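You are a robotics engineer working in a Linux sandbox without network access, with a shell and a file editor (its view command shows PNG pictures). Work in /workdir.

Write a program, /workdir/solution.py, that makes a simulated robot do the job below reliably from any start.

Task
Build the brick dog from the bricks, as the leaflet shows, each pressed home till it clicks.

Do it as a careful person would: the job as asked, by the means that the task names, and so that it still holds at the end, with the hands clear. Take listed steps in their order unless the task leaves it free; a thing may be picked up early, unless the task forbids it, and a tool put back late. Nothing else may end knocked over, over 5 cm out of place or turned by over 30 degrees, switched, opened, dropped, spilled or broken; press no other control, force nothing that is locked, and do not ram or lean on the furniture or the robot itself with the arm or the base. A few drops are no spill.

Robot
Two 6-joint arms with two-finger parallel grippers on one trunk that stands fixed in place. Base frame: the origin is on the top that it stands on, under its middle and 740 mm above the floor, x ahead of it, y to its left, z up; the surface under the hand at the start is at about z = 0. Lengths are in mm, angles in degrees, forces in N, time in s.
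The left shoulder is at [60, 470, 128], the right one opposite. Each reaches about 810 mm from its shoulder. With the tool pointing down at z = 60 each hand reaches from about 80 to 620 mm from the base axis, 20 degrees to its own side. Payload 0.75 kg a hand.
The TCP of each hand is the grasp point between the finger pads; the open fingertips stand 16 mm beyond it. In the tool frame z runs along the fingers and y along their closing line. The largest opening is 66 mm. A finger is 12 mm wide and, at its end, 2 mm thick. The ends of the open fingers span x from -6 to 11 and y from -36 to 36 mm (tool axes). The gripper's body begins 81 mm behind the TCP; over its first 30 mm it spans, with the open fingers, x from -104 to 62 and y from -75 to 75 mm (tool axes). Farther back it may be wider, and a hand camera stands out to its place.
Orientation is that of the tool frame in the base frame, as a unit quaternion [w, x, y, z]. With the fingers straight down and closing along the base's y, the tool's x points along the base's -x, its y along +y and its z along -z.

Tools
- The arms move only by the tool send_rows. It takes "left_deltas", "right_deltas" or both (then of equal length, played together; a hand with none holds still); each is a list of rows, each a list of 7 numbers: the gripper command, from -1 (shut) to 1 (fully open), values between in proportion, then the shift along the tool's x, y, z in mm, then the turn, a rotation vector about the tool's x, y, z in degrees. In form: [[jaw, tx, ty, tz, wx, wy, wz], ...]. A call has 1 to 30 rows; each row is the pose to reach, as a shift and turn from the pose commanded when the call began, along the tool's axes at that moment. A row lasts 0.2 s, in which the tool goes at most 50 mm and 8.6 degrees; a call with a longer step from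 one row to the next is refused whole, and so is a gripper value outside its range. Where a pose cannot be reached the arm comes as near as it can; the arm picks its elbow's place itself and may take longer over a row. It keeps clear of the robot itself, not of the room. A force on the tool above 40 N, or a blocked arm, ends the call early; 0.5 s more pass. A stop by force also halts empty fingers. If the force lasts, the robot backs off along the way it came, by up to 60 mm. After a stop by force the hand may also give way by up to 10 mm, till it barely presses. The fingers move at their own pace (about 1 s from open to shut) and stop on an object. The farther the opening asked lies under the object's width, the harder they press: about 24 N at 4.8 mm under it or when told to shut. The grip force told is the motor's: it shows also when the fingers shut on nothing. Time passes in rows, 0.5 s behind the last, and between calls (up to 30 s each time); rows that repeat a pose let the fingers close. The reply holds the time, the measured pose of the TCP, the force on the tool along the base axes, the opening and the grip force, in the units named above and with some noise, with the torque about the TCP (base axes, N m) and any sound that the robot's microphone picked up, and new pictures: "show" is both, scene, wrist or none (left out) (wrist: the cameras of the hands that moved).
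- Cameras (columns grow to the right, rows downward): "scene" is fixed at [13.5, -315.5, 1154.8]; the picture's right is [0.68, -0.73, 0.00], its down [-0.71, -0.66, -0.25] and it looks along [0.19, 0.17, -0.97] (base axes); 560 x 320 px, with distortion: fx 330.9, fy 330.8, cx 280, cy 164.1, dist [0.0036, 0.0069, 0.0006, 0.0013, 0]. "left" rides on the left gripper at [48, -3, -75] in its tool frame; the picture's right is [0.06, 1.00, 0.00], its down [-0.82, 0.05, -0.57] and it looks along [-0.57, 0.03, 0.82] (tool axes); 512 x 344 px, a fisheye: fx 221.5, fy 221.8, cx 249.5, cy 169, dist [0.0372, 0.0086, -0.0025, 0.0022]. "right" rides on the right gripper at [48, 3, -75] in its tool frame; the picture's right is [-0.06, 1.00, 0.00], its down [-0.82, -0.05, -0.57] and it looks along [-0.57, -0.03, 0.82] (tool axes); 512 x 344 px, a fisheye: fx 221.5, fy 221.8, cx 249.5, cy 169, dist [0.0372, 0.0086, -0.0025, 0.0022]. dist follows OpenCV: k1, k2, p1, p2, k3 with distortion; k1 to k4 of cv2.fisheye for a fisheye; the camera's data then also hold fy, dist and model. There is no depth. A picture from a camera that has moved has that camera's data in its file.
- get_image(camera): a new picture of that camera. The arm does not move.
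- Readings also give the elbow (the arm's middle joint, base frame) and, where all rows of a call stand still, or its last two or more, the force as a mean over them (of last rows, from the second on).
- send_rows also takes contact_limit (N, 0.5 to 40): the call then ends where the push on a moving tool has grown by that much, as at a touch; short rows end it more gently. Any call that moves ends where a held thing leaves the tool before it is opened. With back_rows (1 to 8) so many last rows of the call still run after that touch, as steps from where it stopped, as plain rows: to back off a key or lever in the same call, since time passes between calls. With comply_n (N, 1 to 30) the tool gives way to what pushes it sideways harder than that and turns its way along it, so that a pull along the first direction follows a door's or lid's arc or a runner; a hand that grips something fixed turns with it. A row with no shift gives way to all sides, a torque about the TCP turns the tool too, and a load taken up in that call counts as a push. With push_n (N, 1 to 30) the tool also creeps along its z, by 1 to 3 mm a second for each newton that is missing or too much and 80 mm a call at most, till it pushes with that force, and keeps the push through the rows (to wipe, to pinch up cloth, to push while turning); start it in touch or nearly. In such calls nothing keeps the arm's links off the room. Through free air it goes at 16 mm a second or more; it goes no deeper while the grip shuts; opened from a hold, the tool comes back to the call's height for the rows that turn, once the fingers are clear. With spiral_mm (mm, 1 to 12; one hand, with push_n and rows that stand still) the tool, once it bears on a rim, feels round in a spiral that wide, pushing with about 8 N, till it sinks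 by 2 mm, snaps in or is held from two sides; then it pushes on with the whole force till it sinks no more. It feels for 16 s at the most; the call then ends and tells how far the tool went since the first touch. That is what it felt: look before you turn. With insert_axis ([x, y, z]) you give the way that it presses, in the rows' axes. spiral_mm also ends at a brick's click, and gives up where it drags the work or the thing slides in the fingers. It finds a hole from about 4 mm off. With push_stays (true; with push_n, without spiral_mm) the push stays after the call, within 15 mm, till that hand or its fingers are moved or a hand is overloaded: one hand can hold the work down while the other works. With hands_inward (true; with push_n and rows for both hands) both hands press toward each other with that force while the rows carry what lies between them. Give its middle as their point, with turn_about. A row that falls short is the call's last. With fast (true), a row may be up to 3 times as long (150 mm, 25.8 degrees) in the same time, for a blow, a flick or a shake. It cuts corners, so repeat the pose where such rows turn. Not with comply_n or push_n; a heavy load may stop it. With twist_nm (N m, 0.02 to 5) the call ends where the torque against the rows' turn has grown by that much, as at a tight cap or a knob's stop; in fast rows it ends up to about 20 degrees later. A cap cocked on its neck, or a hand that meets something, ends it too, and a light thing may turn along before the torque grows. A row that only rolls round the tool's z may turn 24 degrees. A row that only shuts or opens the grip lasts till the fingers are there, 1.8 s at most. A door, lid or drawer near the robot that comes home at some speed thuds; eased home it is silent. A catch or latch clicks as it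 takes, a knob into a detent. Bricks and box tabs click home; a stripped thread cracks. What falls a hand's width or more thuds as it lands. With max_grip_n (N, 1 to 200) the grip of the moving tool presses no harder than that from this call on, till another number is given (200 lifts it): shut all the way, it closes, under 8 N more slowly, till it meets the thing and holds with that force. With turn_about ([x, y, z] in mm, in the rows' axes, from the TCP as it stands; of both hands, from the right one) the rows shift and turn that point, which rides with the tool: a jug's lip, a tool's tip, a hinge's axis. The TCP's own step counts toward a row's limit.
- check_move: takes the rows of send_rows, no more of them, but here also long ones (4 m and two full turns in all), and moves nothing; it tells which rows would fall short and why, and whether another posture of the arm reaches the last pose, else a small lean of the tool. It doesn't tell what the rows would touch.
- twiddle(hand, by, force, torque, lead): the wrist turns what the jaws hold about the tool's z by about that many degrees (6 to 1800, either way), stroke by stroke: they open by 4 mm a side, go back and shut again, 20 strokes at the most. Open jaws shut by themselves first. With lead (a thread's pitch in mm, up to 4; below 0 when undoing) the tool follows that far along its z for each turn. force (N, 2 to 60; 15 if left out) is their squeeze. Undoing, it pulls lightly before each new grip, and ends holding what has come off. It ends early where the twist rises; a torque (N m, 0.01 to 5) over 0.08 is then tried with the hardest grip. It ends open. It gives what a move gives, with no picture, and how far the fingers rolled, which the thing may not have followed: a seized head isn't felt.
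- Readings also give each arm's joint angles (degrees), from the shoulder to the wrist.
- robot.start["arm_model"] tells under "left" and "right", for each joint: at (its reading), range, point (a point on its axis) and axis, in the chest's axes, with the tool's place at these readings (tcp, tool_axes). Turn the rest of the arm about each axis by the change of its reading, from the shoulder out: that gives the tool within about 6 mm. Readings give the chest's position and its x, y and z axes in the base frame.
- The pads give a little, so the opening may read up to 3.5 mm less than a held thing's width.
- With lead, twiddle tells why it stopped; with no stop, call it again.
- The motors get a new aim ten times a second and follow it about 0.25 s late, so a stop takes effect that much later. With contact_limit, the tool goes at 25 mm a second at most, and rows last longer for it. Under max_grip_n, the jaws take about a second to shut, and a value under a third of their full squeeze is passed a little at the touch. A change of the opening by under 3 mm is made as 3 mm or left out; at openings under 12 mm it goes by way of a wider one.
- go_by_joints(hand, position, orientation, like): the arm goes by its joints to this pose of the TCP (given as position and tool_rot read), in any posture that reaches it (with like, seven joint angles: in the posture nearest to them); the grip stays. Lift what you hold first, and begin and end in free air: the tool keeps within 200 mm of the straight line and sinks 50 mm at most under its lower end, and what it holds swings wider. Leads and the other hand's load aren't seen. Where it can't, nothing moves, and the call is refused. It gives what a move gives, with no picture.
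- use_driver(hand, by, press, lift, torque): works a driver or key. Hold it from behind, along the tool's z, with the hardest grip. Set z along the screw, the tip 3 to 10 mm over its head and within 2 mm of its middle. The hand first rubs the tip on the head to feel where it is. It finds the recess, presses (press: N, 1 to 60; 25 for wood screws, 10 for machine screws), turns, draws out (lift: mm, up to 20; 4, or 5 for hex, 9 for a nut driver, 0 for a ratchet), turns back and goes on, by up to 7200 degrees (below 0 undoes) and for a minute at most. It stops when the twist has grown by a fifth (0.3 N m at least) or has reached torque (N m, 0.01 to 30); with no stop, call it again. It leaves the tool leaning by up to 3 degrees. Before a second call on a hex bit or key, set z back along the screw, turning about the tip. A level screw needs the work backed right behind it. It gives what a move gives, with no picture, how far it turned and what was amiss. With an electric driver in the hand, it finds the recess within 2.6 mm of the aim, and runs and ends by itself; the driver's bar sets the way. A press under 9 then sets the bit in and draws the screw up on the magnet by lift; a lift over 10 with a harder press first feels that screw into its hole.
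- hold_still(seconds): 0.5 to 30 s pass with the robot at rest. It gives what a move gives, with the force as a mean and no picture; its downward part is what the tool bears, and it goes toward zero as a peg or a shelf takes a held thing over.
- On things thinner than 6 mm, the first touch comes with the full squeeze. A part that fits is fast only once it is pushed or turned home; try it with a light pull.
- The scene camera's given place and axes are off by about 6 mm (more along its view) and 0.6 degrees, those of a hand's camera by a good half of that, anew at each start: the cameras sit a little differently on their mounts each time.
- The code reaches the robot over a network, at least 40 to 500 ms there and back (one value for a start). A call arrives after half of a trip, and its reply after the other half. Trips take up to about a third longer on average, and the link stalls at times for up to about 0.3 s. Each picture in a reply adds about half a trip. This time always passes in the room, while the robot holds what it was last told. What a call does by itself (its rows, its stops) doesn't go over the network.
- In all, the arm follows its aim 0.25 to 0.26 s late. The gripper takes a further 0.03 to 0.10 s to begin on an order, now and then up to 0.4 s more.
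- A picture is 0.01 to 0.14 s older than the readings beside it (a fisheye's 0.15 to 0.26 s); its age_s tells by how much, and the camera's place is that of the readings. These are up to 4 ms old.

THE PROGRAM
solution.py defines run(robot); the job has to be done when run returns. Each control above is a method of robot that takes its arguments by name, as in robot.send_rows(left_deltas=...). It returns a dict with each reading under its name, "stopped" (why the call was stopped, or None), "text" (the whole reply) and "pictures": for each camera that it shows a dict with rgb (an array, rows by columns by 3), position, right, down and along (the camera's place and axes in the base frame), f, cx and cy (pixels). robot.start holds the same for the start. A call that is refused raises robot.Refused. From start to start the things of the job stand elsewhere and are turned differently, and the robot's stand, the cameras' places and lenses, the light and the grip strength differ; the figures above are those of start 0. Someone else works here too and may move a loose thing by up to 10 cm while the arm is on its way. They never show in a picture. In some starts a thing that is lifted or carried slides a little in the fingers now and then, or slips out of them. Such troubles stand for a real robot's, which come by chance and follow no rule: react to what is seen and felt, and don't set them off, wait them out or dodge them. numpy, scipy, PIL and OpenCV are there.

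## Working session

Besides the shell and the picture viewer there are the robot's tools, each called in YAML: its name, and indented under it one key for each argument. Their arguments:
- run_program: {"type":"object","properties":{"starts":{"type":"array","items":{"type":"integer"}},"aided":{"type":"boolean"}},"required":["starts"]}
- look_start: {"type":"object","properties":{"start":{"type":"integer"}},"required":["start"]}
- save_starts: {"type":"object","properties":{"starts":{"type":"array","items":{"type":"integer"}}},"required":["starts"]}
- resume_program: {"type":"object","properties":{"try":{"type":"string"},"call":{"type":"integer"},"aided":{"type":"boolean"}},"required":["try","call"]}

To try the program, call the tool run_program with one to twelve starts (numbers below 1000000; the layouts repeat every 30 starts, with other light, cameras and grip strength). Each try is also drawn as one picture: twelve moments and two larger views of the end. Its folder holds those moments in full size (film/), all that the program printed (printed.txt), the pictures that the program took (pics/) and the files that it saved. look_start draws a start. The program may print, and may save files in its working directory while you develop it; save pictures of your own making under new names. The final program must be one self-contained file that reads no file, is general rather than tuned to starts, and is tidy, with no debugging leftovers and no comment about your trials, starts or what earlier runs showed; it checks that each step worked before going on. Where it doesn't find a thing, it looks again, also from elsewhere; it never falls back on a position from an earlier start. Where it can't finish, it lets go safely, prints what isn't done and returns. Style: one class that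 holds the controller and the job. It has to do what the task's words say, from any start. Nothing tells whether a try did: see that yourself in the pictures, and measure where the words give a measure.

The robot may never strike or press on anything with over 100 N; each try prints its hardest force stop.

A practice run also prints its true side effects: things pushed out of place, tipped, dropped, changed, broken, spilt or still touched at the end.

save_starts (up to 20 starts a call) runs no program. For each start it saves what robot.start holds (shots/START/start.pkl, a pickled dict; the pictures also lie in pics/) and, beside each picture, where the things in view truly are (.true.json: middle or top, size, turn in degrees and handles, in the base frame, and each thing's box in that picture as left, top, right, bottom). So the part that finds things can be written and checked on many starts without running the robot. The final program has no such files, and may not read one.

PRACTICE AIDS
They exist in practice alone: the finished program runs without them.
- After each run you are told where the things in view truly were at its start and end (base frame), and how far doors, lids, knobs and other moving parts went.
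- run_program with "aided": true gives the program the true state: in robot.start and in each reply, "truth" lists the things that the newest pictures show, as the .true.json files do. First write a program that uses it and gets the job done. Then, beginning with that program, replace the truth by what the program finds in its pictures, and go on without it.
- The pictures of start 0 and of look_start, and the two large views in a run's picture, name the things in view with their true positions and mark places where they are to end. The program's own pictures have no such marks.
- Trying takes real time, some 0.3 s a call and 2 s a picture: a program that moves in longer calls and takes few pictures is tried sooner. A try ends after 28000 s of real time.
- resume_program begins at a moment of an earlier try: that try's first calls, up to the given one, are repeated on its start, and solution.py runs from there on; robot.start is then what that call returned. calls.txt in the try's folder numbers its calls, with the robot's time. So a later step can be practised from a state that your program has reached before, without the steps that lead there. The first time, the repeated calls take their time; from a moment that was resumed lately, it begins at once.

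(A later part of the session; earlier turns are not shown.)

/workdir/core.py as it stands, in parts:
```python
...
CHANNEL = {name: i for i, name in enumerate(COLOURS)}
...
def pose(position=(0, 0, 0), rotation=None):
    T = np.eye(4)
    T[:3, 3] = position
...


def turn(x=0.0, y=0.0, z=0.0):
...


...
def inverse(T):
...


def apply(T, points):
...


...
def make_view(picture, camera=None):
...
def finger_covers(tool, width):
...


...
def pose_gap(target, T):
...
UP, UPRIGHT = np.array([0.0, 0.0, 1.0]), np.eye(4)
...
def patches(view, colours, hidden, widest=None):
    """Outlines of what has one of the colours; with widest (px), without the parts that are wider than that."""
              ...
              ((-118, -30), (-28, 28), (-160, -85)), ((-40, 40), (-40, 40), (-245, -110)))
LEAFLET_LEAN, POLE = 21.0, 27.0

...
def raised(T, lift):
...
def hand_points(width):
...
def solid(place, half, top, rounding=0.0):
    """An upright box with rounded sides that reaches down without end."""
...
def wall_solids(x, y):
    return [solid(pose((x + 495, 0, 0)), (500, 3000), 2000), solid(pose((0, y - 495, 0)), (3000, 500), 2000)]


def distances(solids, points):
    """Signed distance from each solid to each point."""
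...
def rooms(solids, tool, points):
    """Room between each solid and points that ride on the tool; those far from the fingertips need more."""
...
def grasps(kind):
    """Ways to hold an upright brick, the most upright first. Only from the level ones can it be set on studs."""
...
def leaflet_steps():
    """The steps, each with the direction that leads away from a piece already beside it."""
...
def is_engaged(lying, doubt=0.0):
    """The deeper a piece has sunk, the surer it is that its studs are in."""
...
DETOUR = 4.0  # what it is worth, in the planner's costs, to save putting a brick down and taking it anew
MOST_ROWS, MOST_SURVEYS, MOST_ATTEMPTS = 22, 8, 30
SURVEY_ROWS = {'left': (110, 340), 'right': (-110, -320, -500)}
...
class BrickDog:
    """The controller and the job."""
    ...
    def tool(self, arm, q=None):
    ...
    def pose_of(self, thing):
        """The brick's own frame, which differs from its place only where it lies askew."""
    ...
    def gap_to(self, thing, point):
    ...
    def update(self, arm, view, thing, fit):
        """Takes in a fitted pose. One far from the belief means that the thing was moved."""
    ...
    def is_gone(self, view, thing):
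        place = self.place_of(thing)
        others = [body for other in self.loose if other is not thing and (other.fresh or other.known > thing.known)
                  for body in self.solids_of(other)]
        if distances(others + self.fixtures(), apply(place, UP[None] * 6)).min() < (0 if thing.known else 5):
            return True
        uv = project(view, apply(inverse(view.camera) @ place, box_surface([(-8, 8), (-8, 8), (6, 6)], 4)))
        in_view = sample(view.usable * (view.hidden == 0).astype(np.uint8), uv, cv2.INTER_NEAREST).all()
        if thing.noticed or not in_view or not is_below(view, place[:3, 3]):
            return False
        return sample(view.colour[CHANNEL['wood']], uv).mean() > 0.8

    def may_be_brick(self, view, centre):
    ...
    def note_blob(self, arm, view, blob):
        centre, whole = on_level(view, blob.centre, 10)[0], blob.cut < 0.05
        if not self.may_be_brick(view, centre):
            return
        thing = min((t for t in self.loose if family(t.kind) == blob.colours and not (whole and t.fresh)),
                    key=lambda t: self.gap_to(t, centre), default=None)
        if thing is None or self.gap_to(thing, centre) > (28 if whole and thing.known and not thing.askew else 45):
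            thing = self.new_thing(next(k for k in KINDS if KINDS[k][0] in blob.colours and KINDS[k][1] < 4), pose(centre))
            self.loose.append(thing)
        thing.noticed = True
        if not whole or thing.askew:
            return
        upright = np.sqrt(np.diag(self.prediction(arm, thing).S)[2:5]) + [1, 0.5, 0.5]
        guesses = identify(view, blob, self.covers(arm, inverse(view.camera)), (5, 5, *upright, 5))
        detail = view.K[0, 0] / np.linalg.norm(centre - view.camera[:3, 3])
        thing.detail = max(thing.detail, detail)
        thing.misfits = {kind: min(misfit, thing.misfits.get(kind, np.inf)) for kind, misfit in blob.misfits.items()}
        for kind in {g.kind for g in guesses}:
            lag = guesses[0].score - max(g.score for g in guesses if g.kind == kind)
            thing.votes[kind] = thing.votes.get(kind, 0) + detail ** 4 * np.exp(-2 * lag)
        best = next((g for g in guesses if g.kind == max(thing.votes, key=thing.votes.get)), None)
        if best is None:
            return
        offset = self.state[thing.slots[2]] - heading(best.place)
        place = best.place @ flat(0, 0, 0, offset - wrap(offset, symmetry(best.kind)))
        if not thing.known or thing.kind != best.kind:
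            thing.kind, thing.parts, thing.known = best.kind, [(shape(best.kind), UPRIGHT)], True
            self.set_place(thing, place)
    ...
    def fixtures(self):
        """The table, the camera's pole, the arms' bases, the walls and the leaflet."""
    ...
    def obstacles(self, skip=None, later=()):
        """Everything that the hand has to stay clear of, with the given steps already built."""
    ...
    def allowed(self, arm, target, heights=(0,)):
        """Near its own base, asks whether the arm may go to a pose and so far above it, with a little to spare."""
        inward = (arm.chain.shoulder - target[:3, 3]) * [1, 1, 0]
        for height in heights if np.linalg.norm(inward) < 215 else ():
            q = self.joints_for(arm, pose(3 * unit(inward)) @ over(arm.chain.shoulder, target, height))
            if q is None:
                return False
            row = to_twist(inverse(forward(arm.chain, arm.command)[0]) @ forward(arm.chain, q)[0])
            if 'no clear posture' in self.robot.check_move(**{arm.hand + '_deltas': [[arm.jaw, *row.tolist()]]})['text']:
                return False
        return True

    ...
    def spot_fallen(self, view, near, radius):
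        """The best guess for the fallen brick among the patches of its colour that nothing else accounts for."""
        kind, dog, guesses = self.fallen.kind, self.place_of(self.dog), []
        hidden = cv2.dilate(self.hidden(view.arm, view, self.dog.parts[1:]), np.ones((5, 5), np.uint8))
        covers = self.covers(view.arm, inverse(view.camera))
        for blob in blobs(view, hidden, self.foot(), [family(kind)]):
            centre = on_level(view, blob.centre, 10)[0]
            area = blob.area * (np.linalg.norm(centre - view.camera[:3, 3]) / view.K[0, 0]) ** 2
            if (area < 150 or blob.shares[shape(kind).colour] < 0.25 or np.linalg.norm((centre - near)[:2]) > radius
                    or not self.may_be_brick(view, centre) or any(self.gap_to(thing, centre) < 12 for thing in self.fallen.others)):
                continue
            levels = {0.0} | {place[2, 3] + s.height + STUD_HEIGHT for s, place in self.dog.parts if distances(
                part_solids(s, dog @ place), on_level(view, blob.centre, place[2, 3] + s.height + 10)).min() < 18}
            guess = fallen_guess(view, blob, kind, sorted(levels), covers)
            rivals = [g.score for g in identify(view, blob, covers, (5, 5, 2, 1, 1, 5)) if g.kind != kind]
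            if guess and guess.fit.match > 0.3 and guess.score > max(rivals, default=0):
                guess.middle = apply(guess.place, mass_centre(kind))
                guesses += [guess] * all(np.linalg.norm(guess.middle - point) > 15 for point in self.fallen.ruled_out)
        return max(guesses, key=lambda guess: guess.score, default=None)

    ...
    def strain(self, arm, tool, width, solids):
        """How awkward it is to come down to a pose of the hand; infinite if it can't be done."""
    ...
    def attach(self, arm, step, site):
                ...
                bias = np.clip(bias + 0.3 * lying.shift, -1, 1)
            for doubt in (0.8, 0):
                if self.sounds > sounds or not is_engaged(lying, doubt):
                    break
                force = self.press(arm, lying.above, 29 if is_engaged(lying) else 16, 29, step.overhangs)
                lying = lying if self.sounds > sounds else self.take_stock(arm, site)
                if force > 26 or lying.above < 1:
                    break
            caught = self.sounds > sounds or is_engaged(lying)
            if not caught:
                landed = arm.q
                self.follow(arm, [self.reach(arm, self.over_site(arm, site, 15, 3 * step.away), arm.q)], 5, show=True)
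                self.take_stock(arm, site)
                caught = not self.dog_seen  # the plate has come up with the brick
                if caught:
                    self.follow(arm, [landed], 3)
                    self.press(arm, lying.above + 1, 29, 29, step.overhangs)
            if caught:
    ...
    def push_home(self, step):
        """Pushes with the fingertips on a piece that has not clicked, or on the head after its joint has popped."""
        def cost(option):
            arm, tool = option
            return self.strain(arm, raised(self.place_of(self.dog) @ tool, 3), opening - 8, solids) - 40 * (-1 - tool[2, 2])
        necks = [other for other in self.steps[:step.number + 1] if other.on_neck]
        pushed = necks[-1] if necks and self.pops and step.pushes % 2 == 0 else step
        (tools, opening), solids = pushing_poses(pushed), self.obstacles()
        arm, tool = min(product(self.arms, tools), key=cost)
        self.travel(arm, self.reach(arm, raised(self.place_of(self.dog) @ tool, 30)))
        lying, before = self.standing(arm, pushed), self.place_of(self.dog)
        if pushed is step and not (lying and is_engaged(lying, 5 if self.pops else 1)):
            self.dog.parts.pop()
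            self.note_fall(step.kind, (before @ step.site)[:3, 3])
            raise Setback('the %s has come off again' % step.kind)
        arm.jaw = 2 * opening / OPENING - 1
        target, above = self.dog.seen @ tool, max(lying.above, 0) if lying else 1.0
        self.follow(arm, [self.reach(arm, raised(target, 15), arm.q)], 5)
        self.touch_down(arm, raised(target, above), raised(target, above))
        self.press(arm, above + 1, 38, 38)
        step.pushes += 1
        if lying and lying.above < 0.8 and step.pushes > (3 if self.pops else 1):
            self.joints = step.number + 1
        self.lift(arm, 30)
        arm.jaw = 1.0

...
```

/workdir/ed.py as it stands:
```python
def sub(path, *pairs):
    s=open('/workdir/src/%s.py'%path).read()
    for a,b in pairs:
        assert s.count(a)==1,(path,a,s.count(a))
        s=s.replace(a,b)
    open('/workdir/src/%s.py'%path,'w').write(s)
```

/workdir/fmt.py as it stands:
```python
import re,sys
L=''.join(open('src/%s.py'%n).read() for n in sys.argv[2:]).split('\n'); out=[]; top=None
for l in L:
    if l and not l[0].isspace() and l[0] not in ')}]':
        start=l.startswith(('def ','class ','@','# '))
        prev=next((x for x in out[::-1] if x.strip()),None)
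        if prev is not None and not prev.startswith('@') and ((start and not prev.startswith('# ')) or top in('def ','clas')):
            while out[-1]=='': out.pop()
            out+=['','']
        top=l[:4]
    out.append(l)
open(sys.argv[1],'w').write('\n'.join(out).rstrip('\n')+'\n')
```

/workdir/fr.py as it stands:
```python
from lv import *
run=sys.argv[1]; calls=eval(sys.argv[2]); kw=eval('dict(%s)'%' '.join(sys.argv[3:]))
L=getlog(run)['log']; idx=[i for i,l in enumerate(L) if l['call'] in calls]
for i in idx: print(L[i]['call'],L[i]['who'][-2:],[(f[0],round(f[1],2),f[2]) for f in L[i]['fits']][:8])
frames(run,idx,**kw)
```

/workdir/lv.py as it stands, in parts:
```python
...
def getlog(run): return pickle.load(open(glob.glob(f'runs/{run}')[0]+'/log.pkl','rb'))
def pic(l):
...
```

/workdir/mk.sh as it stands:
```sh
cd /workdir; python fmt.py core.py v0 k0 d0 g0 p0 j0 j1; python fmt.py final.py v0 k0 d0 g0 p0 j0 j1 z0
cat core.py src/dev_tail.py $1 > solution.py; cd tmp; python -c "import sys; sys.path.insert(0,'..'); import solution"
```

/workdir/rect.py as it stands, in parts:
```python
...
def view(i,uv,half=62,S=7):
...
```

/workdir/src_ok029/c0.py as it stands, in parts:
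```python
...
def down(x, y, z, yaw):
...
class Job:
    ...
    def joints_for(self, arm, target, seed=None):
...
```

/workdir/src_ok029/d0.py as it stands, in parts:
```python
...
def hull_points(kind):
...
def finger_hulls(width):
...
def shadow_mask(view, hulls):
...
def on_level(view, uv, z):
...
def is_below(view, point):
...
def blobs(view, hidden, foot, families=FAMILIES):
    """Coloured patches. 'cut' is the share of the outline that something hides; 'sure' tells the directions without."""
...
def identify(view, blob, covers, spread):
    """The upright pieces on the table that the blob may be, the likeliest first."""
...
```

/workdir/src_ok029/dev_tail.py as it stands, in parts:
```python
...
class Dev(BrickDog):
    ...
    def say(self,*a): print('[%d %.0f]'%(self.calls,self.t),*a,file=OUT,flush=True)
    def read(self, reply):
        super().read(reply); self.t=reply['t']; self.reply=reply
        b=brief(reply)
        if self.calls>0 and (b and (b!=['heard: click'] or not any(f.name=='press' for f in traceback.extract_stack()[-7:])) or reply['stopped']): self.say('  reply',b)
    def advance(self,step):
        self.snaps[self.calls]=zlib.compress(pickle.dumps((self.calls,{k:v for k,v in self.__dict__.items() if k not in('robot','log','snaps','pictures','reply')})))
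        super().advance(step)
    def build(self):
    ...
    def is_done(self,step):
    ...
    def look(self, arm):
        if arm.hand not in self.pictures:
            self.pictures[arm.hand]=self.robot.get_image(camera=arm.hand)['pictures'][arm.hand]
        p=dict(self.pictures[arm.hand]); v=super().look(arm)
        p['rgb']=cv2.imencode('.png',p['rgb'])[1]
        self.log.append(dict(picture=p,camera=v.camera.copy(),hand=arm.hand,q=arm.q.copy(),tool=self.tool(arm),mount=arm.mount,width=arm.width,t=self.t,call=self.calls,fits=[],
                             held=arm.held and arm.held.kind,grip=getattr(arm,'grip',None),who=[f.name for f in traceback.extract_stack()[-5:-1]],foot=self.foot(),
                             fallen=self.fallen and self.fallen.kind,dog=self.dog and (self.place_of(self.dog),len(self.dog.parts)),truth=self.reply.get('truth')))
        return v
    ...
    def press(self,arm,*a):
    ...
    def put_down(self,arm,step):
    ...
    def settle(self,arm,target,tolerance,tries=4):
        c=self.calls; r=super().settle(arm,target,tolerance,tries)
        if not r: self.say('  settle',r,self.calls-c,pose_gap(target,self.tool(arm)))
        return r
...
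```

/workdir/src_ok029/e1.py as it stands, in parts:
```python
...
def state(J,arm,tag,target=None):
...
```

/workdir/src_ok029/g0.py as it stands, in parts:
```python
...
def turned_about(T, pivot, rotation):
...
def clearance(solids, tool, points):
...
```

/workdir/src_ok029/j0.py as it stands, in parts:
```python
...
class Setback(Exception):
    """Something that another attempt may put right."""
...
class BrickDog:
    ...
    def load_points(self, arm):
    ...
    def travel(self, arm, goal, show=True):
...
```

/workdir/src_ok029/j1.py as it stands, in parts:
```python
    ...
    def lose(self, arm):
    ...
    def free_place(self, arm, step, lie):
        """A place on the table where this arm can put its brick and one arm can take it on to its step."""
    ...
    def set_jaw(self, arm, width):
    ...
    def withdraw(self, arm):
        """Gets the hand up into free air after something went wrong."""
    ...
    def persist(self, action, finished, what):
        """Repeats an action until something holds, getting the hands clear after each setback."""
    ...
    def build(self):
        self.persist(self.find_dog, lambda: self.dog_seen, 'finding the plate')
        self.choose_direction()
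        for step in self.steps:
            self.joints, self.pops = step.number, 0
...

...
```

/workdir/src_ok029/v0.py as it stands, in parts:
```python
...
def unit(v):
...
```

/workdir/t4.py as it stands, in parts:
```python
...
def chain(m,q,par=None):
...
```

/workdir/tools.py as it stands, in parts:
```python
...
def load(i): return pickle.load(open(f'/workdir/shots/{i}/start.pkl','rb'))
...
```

```bash
cd /workdir && cat > snap.py <<'E'
from lv import *
import core,sys,zlib,types
from core import *
class U(pickle.Unpickler):
    def find_class(self,m,n):
        return getattr(core,n) if hasattr(core,n) and not m.startswith(('numpy','scipy','builtins','types')) else super().find_class(m,n)
def snap(run,call):
    import io
    S=pickle.load(open('/workdir/runs/%s/snaps.pkl'%run,'rb')); c=max(k for k in S if k<=call)
    n,d=U(io.BytesIO(zlib.decompress(S[c]))).load(); J=BrickDog.__new__(BrickDog); J.__dict__.update(d); J.allowed=lambda *a:True; print('snap',c); return J
E
python - <<'E'
from snap import *
for c in (512,525,605):
    J=snap('029_start17',c); t=[t for t in J.loose if t.kind=='orange slope' and t.known][0]; print(J.state[t.slots],t.banned)
    S=J.obstacles(t)
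    for w in grasps(t.kind)[:4]:
        for a in J.arms:
            T=J.pose_of(t)@w.tool; r=rooms(S,raised(T,2),hand_points(w.span+8)); k=r.argmin()
            print(a.hand,w.key,J.strain(a,T,w.span,S),r[k].round(1),inverse(S[k].back)[:3,3],S[k].half,S[k].top)
    print([(o.kind,o.known,round(o.detail,2),J.state[o.slots].round()) for o in J.loose if J.gap_to(o,J.state[t.slots])<120])
E
python fr.py 029_start17 "range(505,546)" "S=1"
```

```text
snap 510
[129.21   0.05  -0.09] set()
left (0, 0, 0, 0) 0.062218843974049295 9.9 [0. 0. 0.] [3000. 3000.] -1
right (0, 0, 0, 0) 0.06930599875984468 9.9 [0. 0. 0.] [3000. 3000.] -1
left (180, 0, 0, 0) inf -23.5 [0. 0. 0.] [27. 27.] 2000
right (180, 0, 0, 0) inf -23.5 [0. 0. 0.] [27. 27.] 2000
left (0, 0, -8, 0) 0.08923704872293024 9.5 [0. 0. 0.] [3000. 3000.] -1
right (0, 0, -8, 0) 0.09740630715029205 9.5 [0. 0. 0.] [3000. 3000.] -1
left (0, 0, 8, 0) 0.04290034983675284 9.5 [0. 0. 0.] [3000. 3000.] -1
right (0, 0, 8, 0) 0.04905932694967688 9.5 [0. 0. 0.] [3000. 3000.] -1
[('orange slope', True, np.float64(1.54), array([129.,   0.,  -0.]))]
snap 523
[129.15  -1.78   0.25] {('right', (0, 0, 0, 0))}
left (0, 0, 0, 0) inf -7.1 [122.79 -23.15   0.  ] [ 7.9 15.9] 19.2
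right (0, 0, 0, 0) inf -7.1 [122.79 -23.15   0.  ] [ 7.9 15.9] 19.2
left (180, 0, 0, 0) inf -25.5 [0. 0. 0.] [27. 27.] 2000
right (180, 0, 0, 0) inf -25.5 [0. 0. 0.] [27. 27.] 2000
left (0, 0, -8, 0) inf -7.5 [122.79 -23.15   0.  ] [ 7.9 15.9] 19.2
right (0, 0, -8, 0) inf -7.5 [122.79 -23.15   0.  ] [ 7.9 15.9] 19.2
left (0, 0, 8, 0) inf -6.8 [122.79 -23.15   0.  ] [ 7.9 15.9] 19.2
right (0, 0, 8, 0) inf -6.8 [122.79 -23.15   0.  ] [ 7.9 15.9] 19.2
[('orange slope', True, np.float64(1.54), array([129.,  -2.,   0.])), ('white 1x2', False, np.float64(1.38), array([123., -23.,   0.])), ('white 1x2', False, 0.0, array([56., -5.,  0.]))]
snap 602
[127.71   0.8    2.63] {('right', (0, 0, 0, 0))}
left (0, 0, 0, 0) inf -7.9 [121.24 -20.76   0.  ] [ 7.9 15.9] 19.2
right (0, 0, 0, 0) inf -7.9 [121.24 -20.76   0.  ] [ 7.9 15.9] 19.2
left (180, 0, 0, 0) inf -28.6 [0. 0. 0.] [27. 27.] 2000
right (180, 0, 0, 0) inf -28.6 [0. 0. 0.] [27. 27.] 2000
left (0, 0, -8, 0) inf -7.7 [121.24 -20.76   0.  ] [ 7.9 15.9] 19.2
right (0, 0, -8, 0) inf -7.7 [121.24 -20.76   0.  ] [ 7.9 15.9] 19.2
left (0, 0, 8, 0) inf -7.8 [121.24 -20.76   0.  ] [ 7.9 15.9] 19.2
right (0, 0, 8, 0) inf -7.8 [121.24 -20.76   0.  ] [ 7.9 15.9] 19.2
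[('orange slope', True, np.float64(1.69), array([128.,   1.,   3.])), ('white 1x2', False, 0.0, array([56., -5.,  0.])), ('white 1x2', False, np.float64(1.38), array([121., -21.,   0.]))]
506 ['put_down', 'scan'] [('held', 0.68, 187)]
522 ['approach', 'scan'] [('black slope', 0.65, 186), ('white 1x2', 0.67, 162), ('orange slope', 0.69, 187)]
523 ['approach', 'scan'] [('white 1x2', 0.66, 161), ('orange slope', 0.71, 187)]
535 ['approach', 'scan'] [('orange slope', 0.7, 138)]
536 ['approach', 'scan'] [('orange slope', 0.77, 182)]
538 ['advance', 'pick'] [('orange slope', 0.76, 185)]
```

View /workdir/tmp/a.png

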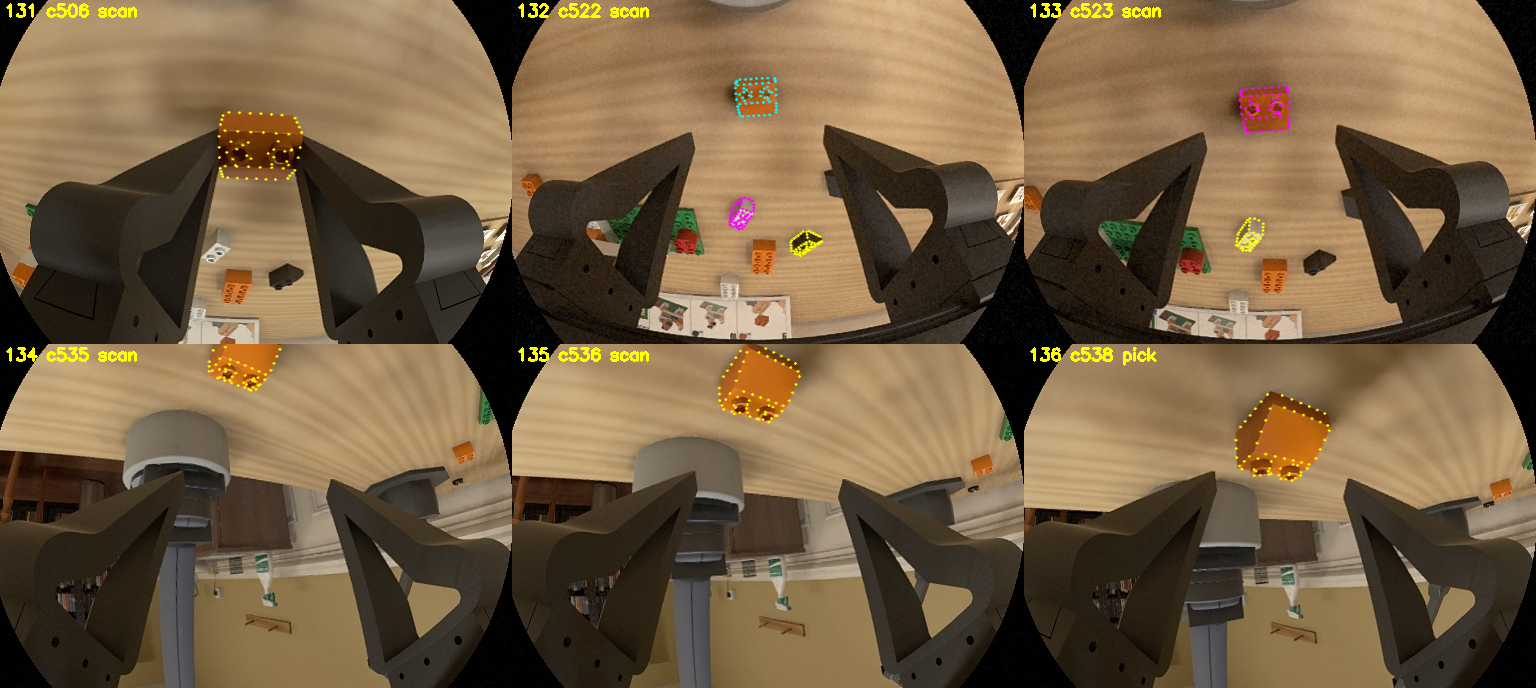

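```bash
cd /workdir && sed -n 100,190p src/d0.py; cat > area.py <<'E'
from lv import *
from core import *
from multiprocessing import Pool
def one(run):
    L=getlog(run)['log']; out=[]
    scans=[l for l in L if 'scan' in l['who'] and l.get('truth')]
    for l in scans[:20:2]+scans[20::2]:
        v=make_view(pic(l),l['camera']); hulls=[apply(l['tool'],h) for h in finger_hulls(l['width'])]
        if l.get('held') and l.get('grip') is not None: hulls.append(apply(l['tool']@l['grip'],hull_points(l['held'])))
        if l.get('dog'):
            hulls+=[apply(l['dog'][0]@p,hull_points(k)) for k,p in [('base',np.eye(4))]+[(s.kind,s.site) for s in leaflet_steps()[:l['dog'][1]-1]]]
        hid=shadow_mask(v,hulls)
        for b in blobs(v,hid,l.get('foot')):
            c=on_level(v,b.centre,10)[0]
            if not is_below(v,c) or c[0]<-70 or b.cut>=.05 or c[1]>400 or np.hypot(c[0],c[1])<70 or min(np.hypot(c[0]-60,c[1]-s*470) for s in(1,-1))<115: continue
            gs=identify(v,b,finger_covers(l['tool'],l['width']),(5,5,2,1,1,5))
            area=b.area*(np.linalg.norm(c-v.camera[:3,3])/v.K[0,0])**2
            out.append((gs[0].kind if gs else '?'+b.colours[0],round(area),run,l['call'],c.round().tolist(),b.centre,v.camera[2,3]))
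    return out
if __name__=='__main__':
    R=sum(Pool(2).map(one,[r[5:] for r in sorted(glob.glob('runs/029_*'))]),[]); pickle.dump(R,open('tmp/area.pkl','wb'))
    for k in sorted({r[0] for r in R}): a=[r[1] for r in R if r[0]==k]; print(k,len(a),np.percentile(a,[0,2,10,50,90,100]))
E
export OMP_NUM_THREADS=1 OPENBLAS_NUM_THREADS=1; python area.py
```

```text
        points = on_level(view, np.c_[u, v], 0)
        mask[v, u] = (points[:, 0] > foot[0] - 6) | (points[:, 1] < foot[1] - 30) | (points[:, 1] > foot[2] + 30)
    return mask

def blobs(view, hidden, foot, families=FAMILIES):
    """Coloured patches. 'cut' is the share of the outline that something hides; 'sure' tells the directions without."""
    sheet = sheet_mask(view, hidden, foot)
    blocked, beside = (cv2.dilate(mask, np.ones((3, 3), np.uint8)) for mask in (hidden | (1 - view.usable), sheet))
    for colours in families:
        for contour in patches(view, colours, hidden | sheet, 70 * view.K[0, 0] / (view.camera[2, 3] - BRICK)):
            u, v = contour[:, 0].T
            moments, spans = cv2.moments(cv2.convexHull(contour)), contour[:, 0] @ COMPASS.T
            touching, inside = (blocked | beside)[v, u], cv2.drawContours(np.zeros_like(hidden), [contour], 0, 1, cv2.FILLED) > 0
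            yield Record(colours=colours, shares={c: view.colour[CHANNEL[c]][inside].mean() for c in colours},
                         spans=spans.max(0), sure=touching[spans.argmax(0)] == 0, cut=(blocked[v, u] if foot else touching).mean(),
                         centre=np.array([moments['m10'], moments['m01']]) / moments['m00'], area=moments['m00'])

def outline_guesses(view, blob, kind, rest=UPRIGHT):
    """Places and turns at which the silhouette of a piece that rests so fits the blob, with the misfit in mm."""
    s, points, level = shape(kind), apply(rest, hull_points(kind)), abs(rest[2, 2]) > 0.99
    centre = on_level(view, blob.centre, (points[:, 2].min() + points[:, 2].max()) / 2 - 1)[0] * [1, 1, 0]
    yaws = np.arange(0, symmetry(kind) if level else 360, 3.0)
    turns = Rotation.from_rotvec(np.outer(yaws, UP), degrees=True).as_matrix()
    back = inverse(view.camera)
    uv = project(view, apply(back, points @ turns.transpose(0, 2, 1) + centre))
    J = (project(view, apply(back, centre + np.eye(3)[:2])) - project(view, apply(back, centre))).T
    size, weights = np.sqrt(abs(np.linalg.det(J))), np.where(blob.sure, 1.0, 0.1)
    gaps = blob.spans - (uv @ COMPASS.T).max(1) - (1.2 if s.colour == 'black' else 0.3)
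    shifts = np.linalg.lstsq(COMPASS @ J * weights[:, None], (gaps * weights).T, rcond=None)[0].T
    gaps -= shifts @ (COMPASS @ J).T
    gaps = np.where(blob.sure | (gaps > 0), gaps, 0.1 * gaps)
    misfit = np.sqrt(gaps.var(1) + 0.3 * gaps.mean(1) ** 2) / size
    if s.form == 'round' and level:
        chosen = range(0, len(yaws), 5)
    else:
        chosen = np.flatnonzero((misfit <= np.roll(misfit, 1)) & (misfit < np.roll(misfit, -1)))
        chosen = sorted(chosen, key=lambda k: misfit[k])[:2 if level and s.form == 'box' else 4]
    return [Record(kind=kind, misfit=misfit[k], size=size, place=flat(*(centre[:2] + shifts[k]), 0, yaws[k]) @ rest) for k in chosen]

def judge(view, blob, guess, covers, spread, slack=2.5):
    """Fits a guess to the picture's edges, about its middle and along the table's axes, and scores it."""
    s, reach = shape(guess.kind), max(3, slack * guess.size)
    frame = pose(apply(guess.place, UP * s.height / 2))
    part = inverse(frame) @ guess.place
    guess.fit = fit_edges(view, inverse(view.camera) @ frame, [(s, part)], [(c, inverse(frame) @ p) for c, p in covers],
                          spread, (reach, reach, max(3, reach / 2), 2, 2, 1.5, 1.5))
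    guess.place = view.camera @ guess.fit.T @ part
    guess.score = (guess.fit.match - 0.15) * guess.fit.count ** 0.45 - 0.5 * guess.misfit + blob.shares[s.colour]
    return guess

def identify(view, blob, covers, spread):
    """The upright pieces on the table that the blob may be, the likeliest first."""
    guesses = [g for kind in KINDS if blob.shares.get(KINDS[kind][0], 0) > 0.25 for g in outline_guesses(view, blob, kind)]
    blob.misfits = {g.kind: g.misfit for g in sorted(guesses, key=lambda g: -g.misfit)}
    least = min(blob.misfits.values(), default=0)
    guesses = [judge(view, blob, g, covers, spread) for g in guesses
               if g.misfit < min(least + 1.5, 2.8 + 0.03 * shape(g.kind).half[0])]
    return sorted((g for g in guesses if g.fit.match > 0.4), key=lambda g: -g.score)

def fallen_guess(view, blob, kind, levels, covers):
    """The pose, tipped in any way and on any of the levels, in which a piece explains the blob best."""
    flats, tipped = [], []
    for (rotation, is_flat), level in product(attitudes(kind), levels):
        (flats if is_flat else tipped).extend(outline_guesses(view, blob, kind, resting(kind, rotation, level)))
    flats, tipped = (sorted((g for g in group if g.misfit < 4), key=lambda g: g.misfit)[:40] for group in (flats, tipped))
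    for guess in flats:
        judge(view, blob, guess, covers, (5, 5, 2, 1, 1, 5)).score += 0.5
    for guess in tipped:
        judge(view, blob, guess, covers, (5, 5, 4, 8, 8, 6), 3.5)
    return max(flats + tipped, key=lambda g: g.score, default=None)

def plate_guess(view, hidden):
    """Where a rectangle of the base plate's size covers the most green and the least bare table."""
    free = (hidden == 0) & (view.usable > 0)
    green = np.argwhere(free & (view.colour[CHANNEL['green']] > 0.7))[:, ::-1]
    if len(green) < 300:
        return None
    centre, span = np.median(on_level(view, green[::5], PLATE), 0), np.arange(-240, 241, 3.0)
    grid = np.stack(np.meshgrid(span, span, indexing='ij'), -1)
    worth = ((view.colour[CHANNEL['green']] - view.colour[CHANNEL['wood']]) * free).astype(np.float32)
    best = None
    for yaw in np.arange(0, 180, 3.0):
        points = grid @ turn(z=yaw)[:, :2].T + centre
        cover = sample(worth, project(view, apply(inverse(view.camera), points)))
        sums = cv2.boxFilter(cover, -1, (33, 65), borderType=cv2.BORDER_CONSTANT)
        k = np.unravel_index(sums.argmax(), sums.shape)
        if best is None or sums[k] > best.share:
            best = Record(share=sums[k], x=points[k][0], y=points[k][1], yaw=yaw)
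    return best
?blue 3 [  95.    138.72  313.6  1188.   1331.2  1367.  ]
?orange 44 [  24.     37.76   46.9   204.5   951.8  2420.  ]
?red 12 [ 16.    17.32  28.6  162.   205.5  826.  ]
?white 171 [  17.    23.4   43.   335.  3546.  4688. ]
black 2x3 22 [1446.  1496.4 1603.7 1974.  2234.7 2564. ]
black round 21 [570. 600. 657. 824. 902. 966.]
black slope 72 [ 832.    867.26  959.9  1277.   1490.5  1728.  ]
blue plate 23 [ 919.  1020.2 1174.6 1406.  1507.6 1569. ]
orange 2x2 112 [1033.   1079.74 1193.   1271.5  1587.9  1945.  ]
orange 2x3 28 [1571.  1619.6 1697.7 1810.5 2127.  2268. ]
orange 2x4 31 [1863.  1863.6 2118.  2331.  2681.  3365. ]
orange slope 41 [1020.  1022.4 1038.  1087.  1335.  1424. ]
red round 25 [ 689.    697.16  719.6   853.    987.4  1168.  ]
white 1x2 35 [ 579.    581.72  599.    720.    898.6  1024.  ]
white 2x4 64 [2063.  2085.7 2322.  2547.5 2871.1 3265. ]
white 2x8 12 [3970.   4009.16 4189.6  4672.   5382.8  5845.  ]
```

```bash
cd /workdir && cat > cr2.py <<'E'
from lv import *
R=[r for r in pickle.load(open('tmp/area.pkl','rb')) if r[0][0]=='?' and r[1]>330 and r[4][1]<390]
print(len(R)); R=R[::max(1,len(R)//60)][:72]; ims=[]; cache={}
for k,a,run,call,c,uv,z in R:
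    if run not in cache: cache={run:getlog(run)['log']}
    l=[l for l in cache[run] if l['call']==call][0]; im=np.pad(pic(l)['rgb'][...,::-1],((45,45),(45,45),(0,0))); u,v=uv.round().astype(int)
    im=cv2.resize(im[v:v+90,u:u+90],(150,150)); cv2.putText(im,'%s %d'%(k[1:4],a),(2,12),0,.45,(0,255,255)); cv2.putText(im,'%s c%d %d,%d'%(run[9:],call,c[0],c[1]),(2,145),0,.38,(0,255,255)); ims.append(im)
while len(ims)%12: ims.append(ims[0]*0)
cv2.imwrite('tmp/a.png',np.vstack([np.hstack(ims[k:k+12]) for k in range(0,len(ims),12)]))
E
python cr2.py
```

```text
91
```

View /workdir/tmp/a.png

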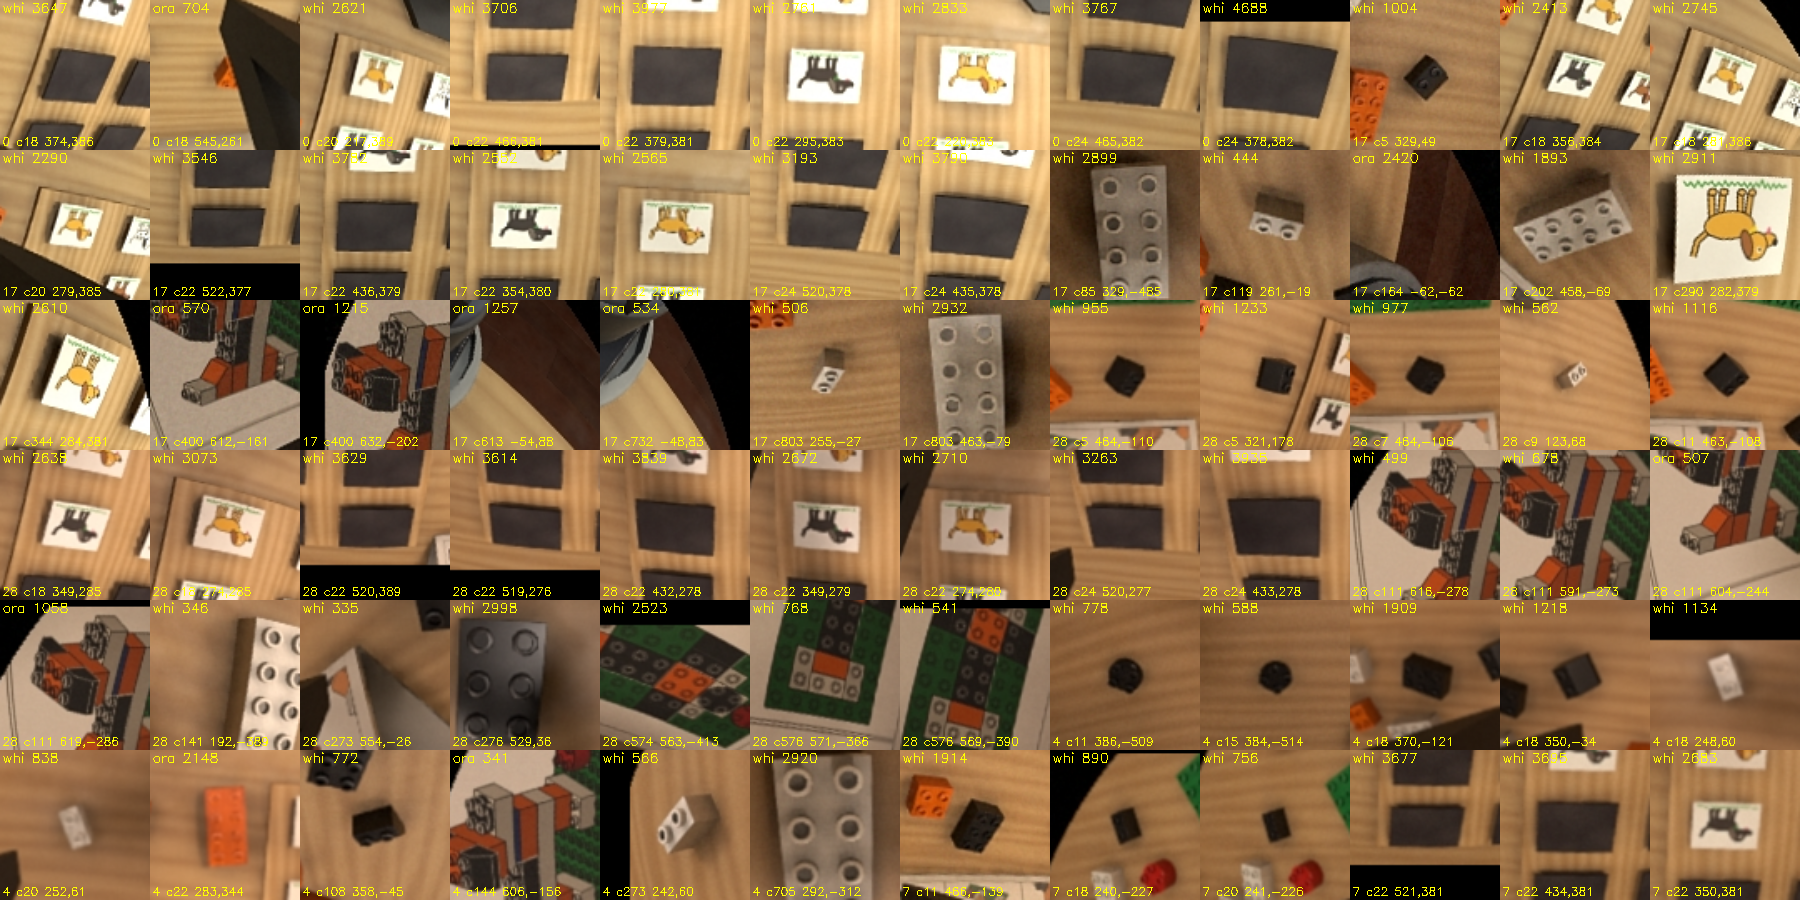

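```bash
cd /workdir && cat > e.py <<'E'
from ed import sub
sub('d0',('''            yield Record(colours=colours, shares={c: view.colour[CHANNEL[c]][inside].mean() for c in colours},
                         spans=spans.max(0), sure=touching[spans.argmax(0)] == 0, cut=(blocked[v, u] if foot else touching).mean(),
                         centre=np.array([moments['m10'], moments['m01']]) / moments['m00'], area=moments['m00'])
''','''            centre = np.array([moments['m10'], moments['m01']]) / moments['m00']
            point = on_level(view, centre, 10)[0]
            detail = view.K[0, 0] / np.linalg.norm(point - view.camera[:3, 3])
            yield Record(colours=colours, shares={c: view.colour[CHANNEL[c]][inside].mean() for c in colours},
                         centre=centre, point=point, detail=detail, area=moments['m00'] / detail ** 2, spans=spans.max(0),
                         sure=touching[spans.argmax(0)] == 0, cut=(blocked[v, u] if foot else touching).mean())
'''),
('''"""Coloured patches. 'cut' is the share of the outline that something hides; 'sure' tells the directions without."""''',
 '''"""Coloured patches, with their detail in pixels per mm and their area in square mm.
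    'cut' is the share of the outline that something hides; 'sure' tells the directions without."""'''))
sub('g0',('''    return [solid(pose((x + 495, 0, 0)), (500, 3000), 2000), solid(pose((0, y - 495, 0)), (3000, 500), 2000)]
''','''    """The walls beyond the table's corner, each with its rail that juts out over the table."""
    faces = [pose((x, y, RAIL_HEIGHT), turn(z=yaw) @ turn(y=-90)) for yaw in (0, -90)]
    return [body for face in faces for body in (solid(face, (3000, 3000), 25), solid(face, (35, 3000), RAIL_DEPTH))]
'''),('LEAFLET_LEAN, POLE = 21.0, 27.0','LEAFLET_LEAN, POLE, RAIL_HEIGHT, RAIL_DEPTH = 21.0, 27.0, 182.0, 68.0'))
sub('j0',('''    def read(self, reply):
        """Takes in a reply's readings and sounds: a click makes a joint, a pop undoes one."""
        self.pictures = dict(reply.get('pictures') or {})
        heard = ' '.join(re.findall('heard:.*', reply['text']))
        clicks, pops = heard.count('click'), heard.count('pop')
        self.joints, self.sounds, self.pops = self.joints + clicks - pops, self.sounds + clicks + pops, self.pops + pops
''','''    def listen(self, reply):
        """Takes in a reply's sounds: a click makes a joint, a pop undoes one."""
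        heard = ' '.join(re.findall('heard:.*', reply.get('text', '')))
        clicks, pops = heard.count('click'), heard.count('pop')
        self.joints, self.sounds, self.pops = self.joints + clicks - pops, self.sounds + clicks + pops, self.pops + pops
        return reply

    def read(self, reply):
        self.pictures = dict(self.listen(reply).get('pictures') or {})
'''),
("self.robot.get_image(camera=arm.hand)['pictures']","self.listen(self.robot.get_image(camera=arm.hand))['pictures']"),
("""            if 'no clear posture' in self.robot.check_move(**{arm.hand + '_deltas': [[arm.jaw, *row.tolist()]]})['text']:
""","""            reply = self.listen(self.robot.check_move(**{arm.hand + '_deltas': [[arm.jaw, *row.tolist()]]}))
            if 'no clear posture' in reply['text']:
"""),
('''        if distances(others + self.fixtures(), apply(place, UP[None] * 6)).min() < (0 if thing.known else 5):''',
 '''        if distances(others + self.fixtures()[1:], apply(place, UP[None] * 6)).min() < (0 if thing.known else 11):'''),
('''        centre, whole = on_level(view, blob.centre, 10)[0], blob.cut < 0.05
        if not self.may_be_brick(view, centre):
''','''        centre, whole = blob.point, blob.cut < 0.05
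        if not self.may_be_brick(view, centre) or (whole and blob.area < SMALLEST_AREA):
'''),
('''        detail = view.K[0, 0] / np.linalg.norm(centre - view.camera[:3, 3])
        thing.detail = max(thing.detail, detail)
''','''        thing.detail = max(thing.detail, blob.detail)
'''),('+ detail ** 4 *','+ blob.detail ** 4 *'),
('MOST_ROWS, MOST','SMALLEST_AREA = 350  # square mm; a smaller patch that is wholly in view is a shadow or a glint\nMOST_ROWS, MOST'))
sub('j1',('''            centre = on_level(view, blob.centre, 10)[0]
            area = blob.area * (np.linalg.norm(centre - view.camera[:3, 3]) / view.K[0, 0]) ** 2
            if (area < 150 or''','''            centre = blob.point
            if (blob.area < 150 or'''),
('''            caught = self.sounds > sounds or is_engaged(lying)
''','''            caught = self.sounds > sounds or (is_engaged(lying) and not (step.overhangs and lying.above > 1))
'''),
('''        target, above = self.dog.seen @ tool, max(lying.above, 0) if lying else 1.0
''','''        target, above = self.dog.seen @ tool, max(lying.above, 0) if lying else 1.0
'''),
('''        self.press(arm, above + 1, 38, 38)
''','''        if not self.is_done(step):
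            self.press(arm, above + 1, 38, 38)
'''))
s=open('src/dev_tail.py').read()
s=s.replace("self.pictures[arm.hand]=self.robot.get_image(camera=arm.hand)['pictures'][arm.hand]","self.pictures[arm.hand]=self.listen(self.robot.get_image(camera=arm.hand))['pictures'][arm.hand]")
s=s.replace("    def advance(self,step):","""    def listen(self,reply):
        if 'left_position' not in reply and 'heard' in reply.get('text',''): self.say('  SIDE reply',reply['text'][-200:])
        return super().listen(reply)
    def advance(self,step):""")
s=s.replace("self.say('  settle',r,self.calls-c,pose_gap(target,self.tool(arm)))","self.say('  settle',r,self.calls-c,pose_gap(target,self.tool(arm)),self.reply[arm.hand+'_wrist_force'],self.reply[arm.hand+'_torque'],arm.lead)")
s=s.replace("self.say('  reply',b)","self.say('  reply',b,*([(a.hand,self.tool(a)[:3,3],self.tool(a)[:3,2],self.tool(a)[:3,0]) for a in self.arms if not a.parked] if reply['stopped'] else ()))")
open('src/dev_tail.py','w').write(s)
E
python e.py && sh mk.sh && python - <<'E'
from core import *
W=wall_solids(695,-790)
for p in [(600,0,180),(600,0,50),(300,-700,180),(300,-700,50),(300,-700,400)]: print(p,distances(W,np.array([p],float)).ravel())
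E
export OMP_NUM_THREADS=1 OPENBLAS_NUM_THREADS=1; (time python mock.py "range(30)" "[1]") 2>&1 | cut -c1-260 | grep -v "cpu [0-9]* $"
```

```text
(600, 0, 180) [ 70.  27. 765. 722.]
(600, 0, 50) [ 70.         100.68763579 765.         728.4867878 ]
(300, -700, 180) [370. 327.  65.  22.]
(300, -700, 50) [370.         341.08356747  65.          99.46356117]
(300, -700, 400) [370.         374.72389836  65.         184.31766058]
(26, 1) puts 6 asks 28 worst (5.7, 16) cpu 34 SETBACK 16 the black slope does not find its studs x1

real	8m8.800s
user	15m51.093s
sys	0m1.152s
```

```bash
cd /workdir && cat src/x_ears.py; cat > src/x_drop.py <<'E'

LEAFLET=(('black slope',-5,-2,1,0),('orange 2x2',-5,2,1,0),('white 1x2',-1.5,-2,1,0),('red round',-1,2,1,0),('blue plate',2.5,-2,1,0),('white 2x4',4,2,1,0))
MOST_ATTEMPTS=14
_deliver=Dev.deliver
def deliver(self,arm,step):
    if not getattr(step,'dropped',0):
        step.dropped=1; rng=np.random.default_rng(int(self.t*10))
        spot=self.free_place(arm,step,np.eye(4)); p=spot[:3,3]+[0,0,rng.uniform(105,140)]; out=unit((p-arm.chain.shoulder)*[1,1,0]); b=np.degrees(np.arctan2(out[1],out[0]))
        for k in range(40):
            T=turned_about(down(*p,b+rng.choice([0,180,90,-90])),p,turn(*np.cross(out,UP)*rng.uniform(55,85)))
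            q=self.joints_for(arm,T)
            if q is not None and clearance(self.obstacles(),T,self.load_points(arm))>8: break
        else: return _deliver(self,arm,step)
        self.travel(arm,q); self.say('DROP',step.kind,p.round(),(T@arm.grip)[2,:3]); self.set_jaw(arm,66); self.lose(arm); raise Setback('dropped')
    _deliver(self,arm,step)
Dev.deliver=deliver
def build(self):
    self.persist(self.find_dog, lambda: self.dog_seen, 'finding the plate')
    for step in self.steps:
        self.joints,self.pops=step.number,0
        try: self.persist(lambda: self.advance(step), lambda: self.is_done(step), 'the ' + step.kind)
        except Defeat as e:
            self.say('DEFEAT',e); self.fallen=None; self.surveys=0
            for a in self.arms:
                if a.held: self.withdraw(a); self.put_down(a,step)
            self.fallen=None
            for t in self.loose: t.askew=False
            self.dog.parts=(self.dog.parts+[self.dog.parts[0]])[:step.number+2]
Dev.build=build
E
sh mk.sh src/x_drop.py
```

```text
LEAFLET=(('white 2x4',2,0,1,0),('orange 2x4',1,0,4,90),('orange 2x2',1,0,7,0),('black slope',1,-2,7,-90),('black slope',1,2,7,90))
_press=Dev.press
def press(self,arm,above,first,most,gently=False):
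    if gently and len(self.dog.parts)==5: self.say('seat only'); _press(self,arm,above,4,4,gently); return 27
    return _press(self,arm,above,first,most,gently)
Dev.press=press
```

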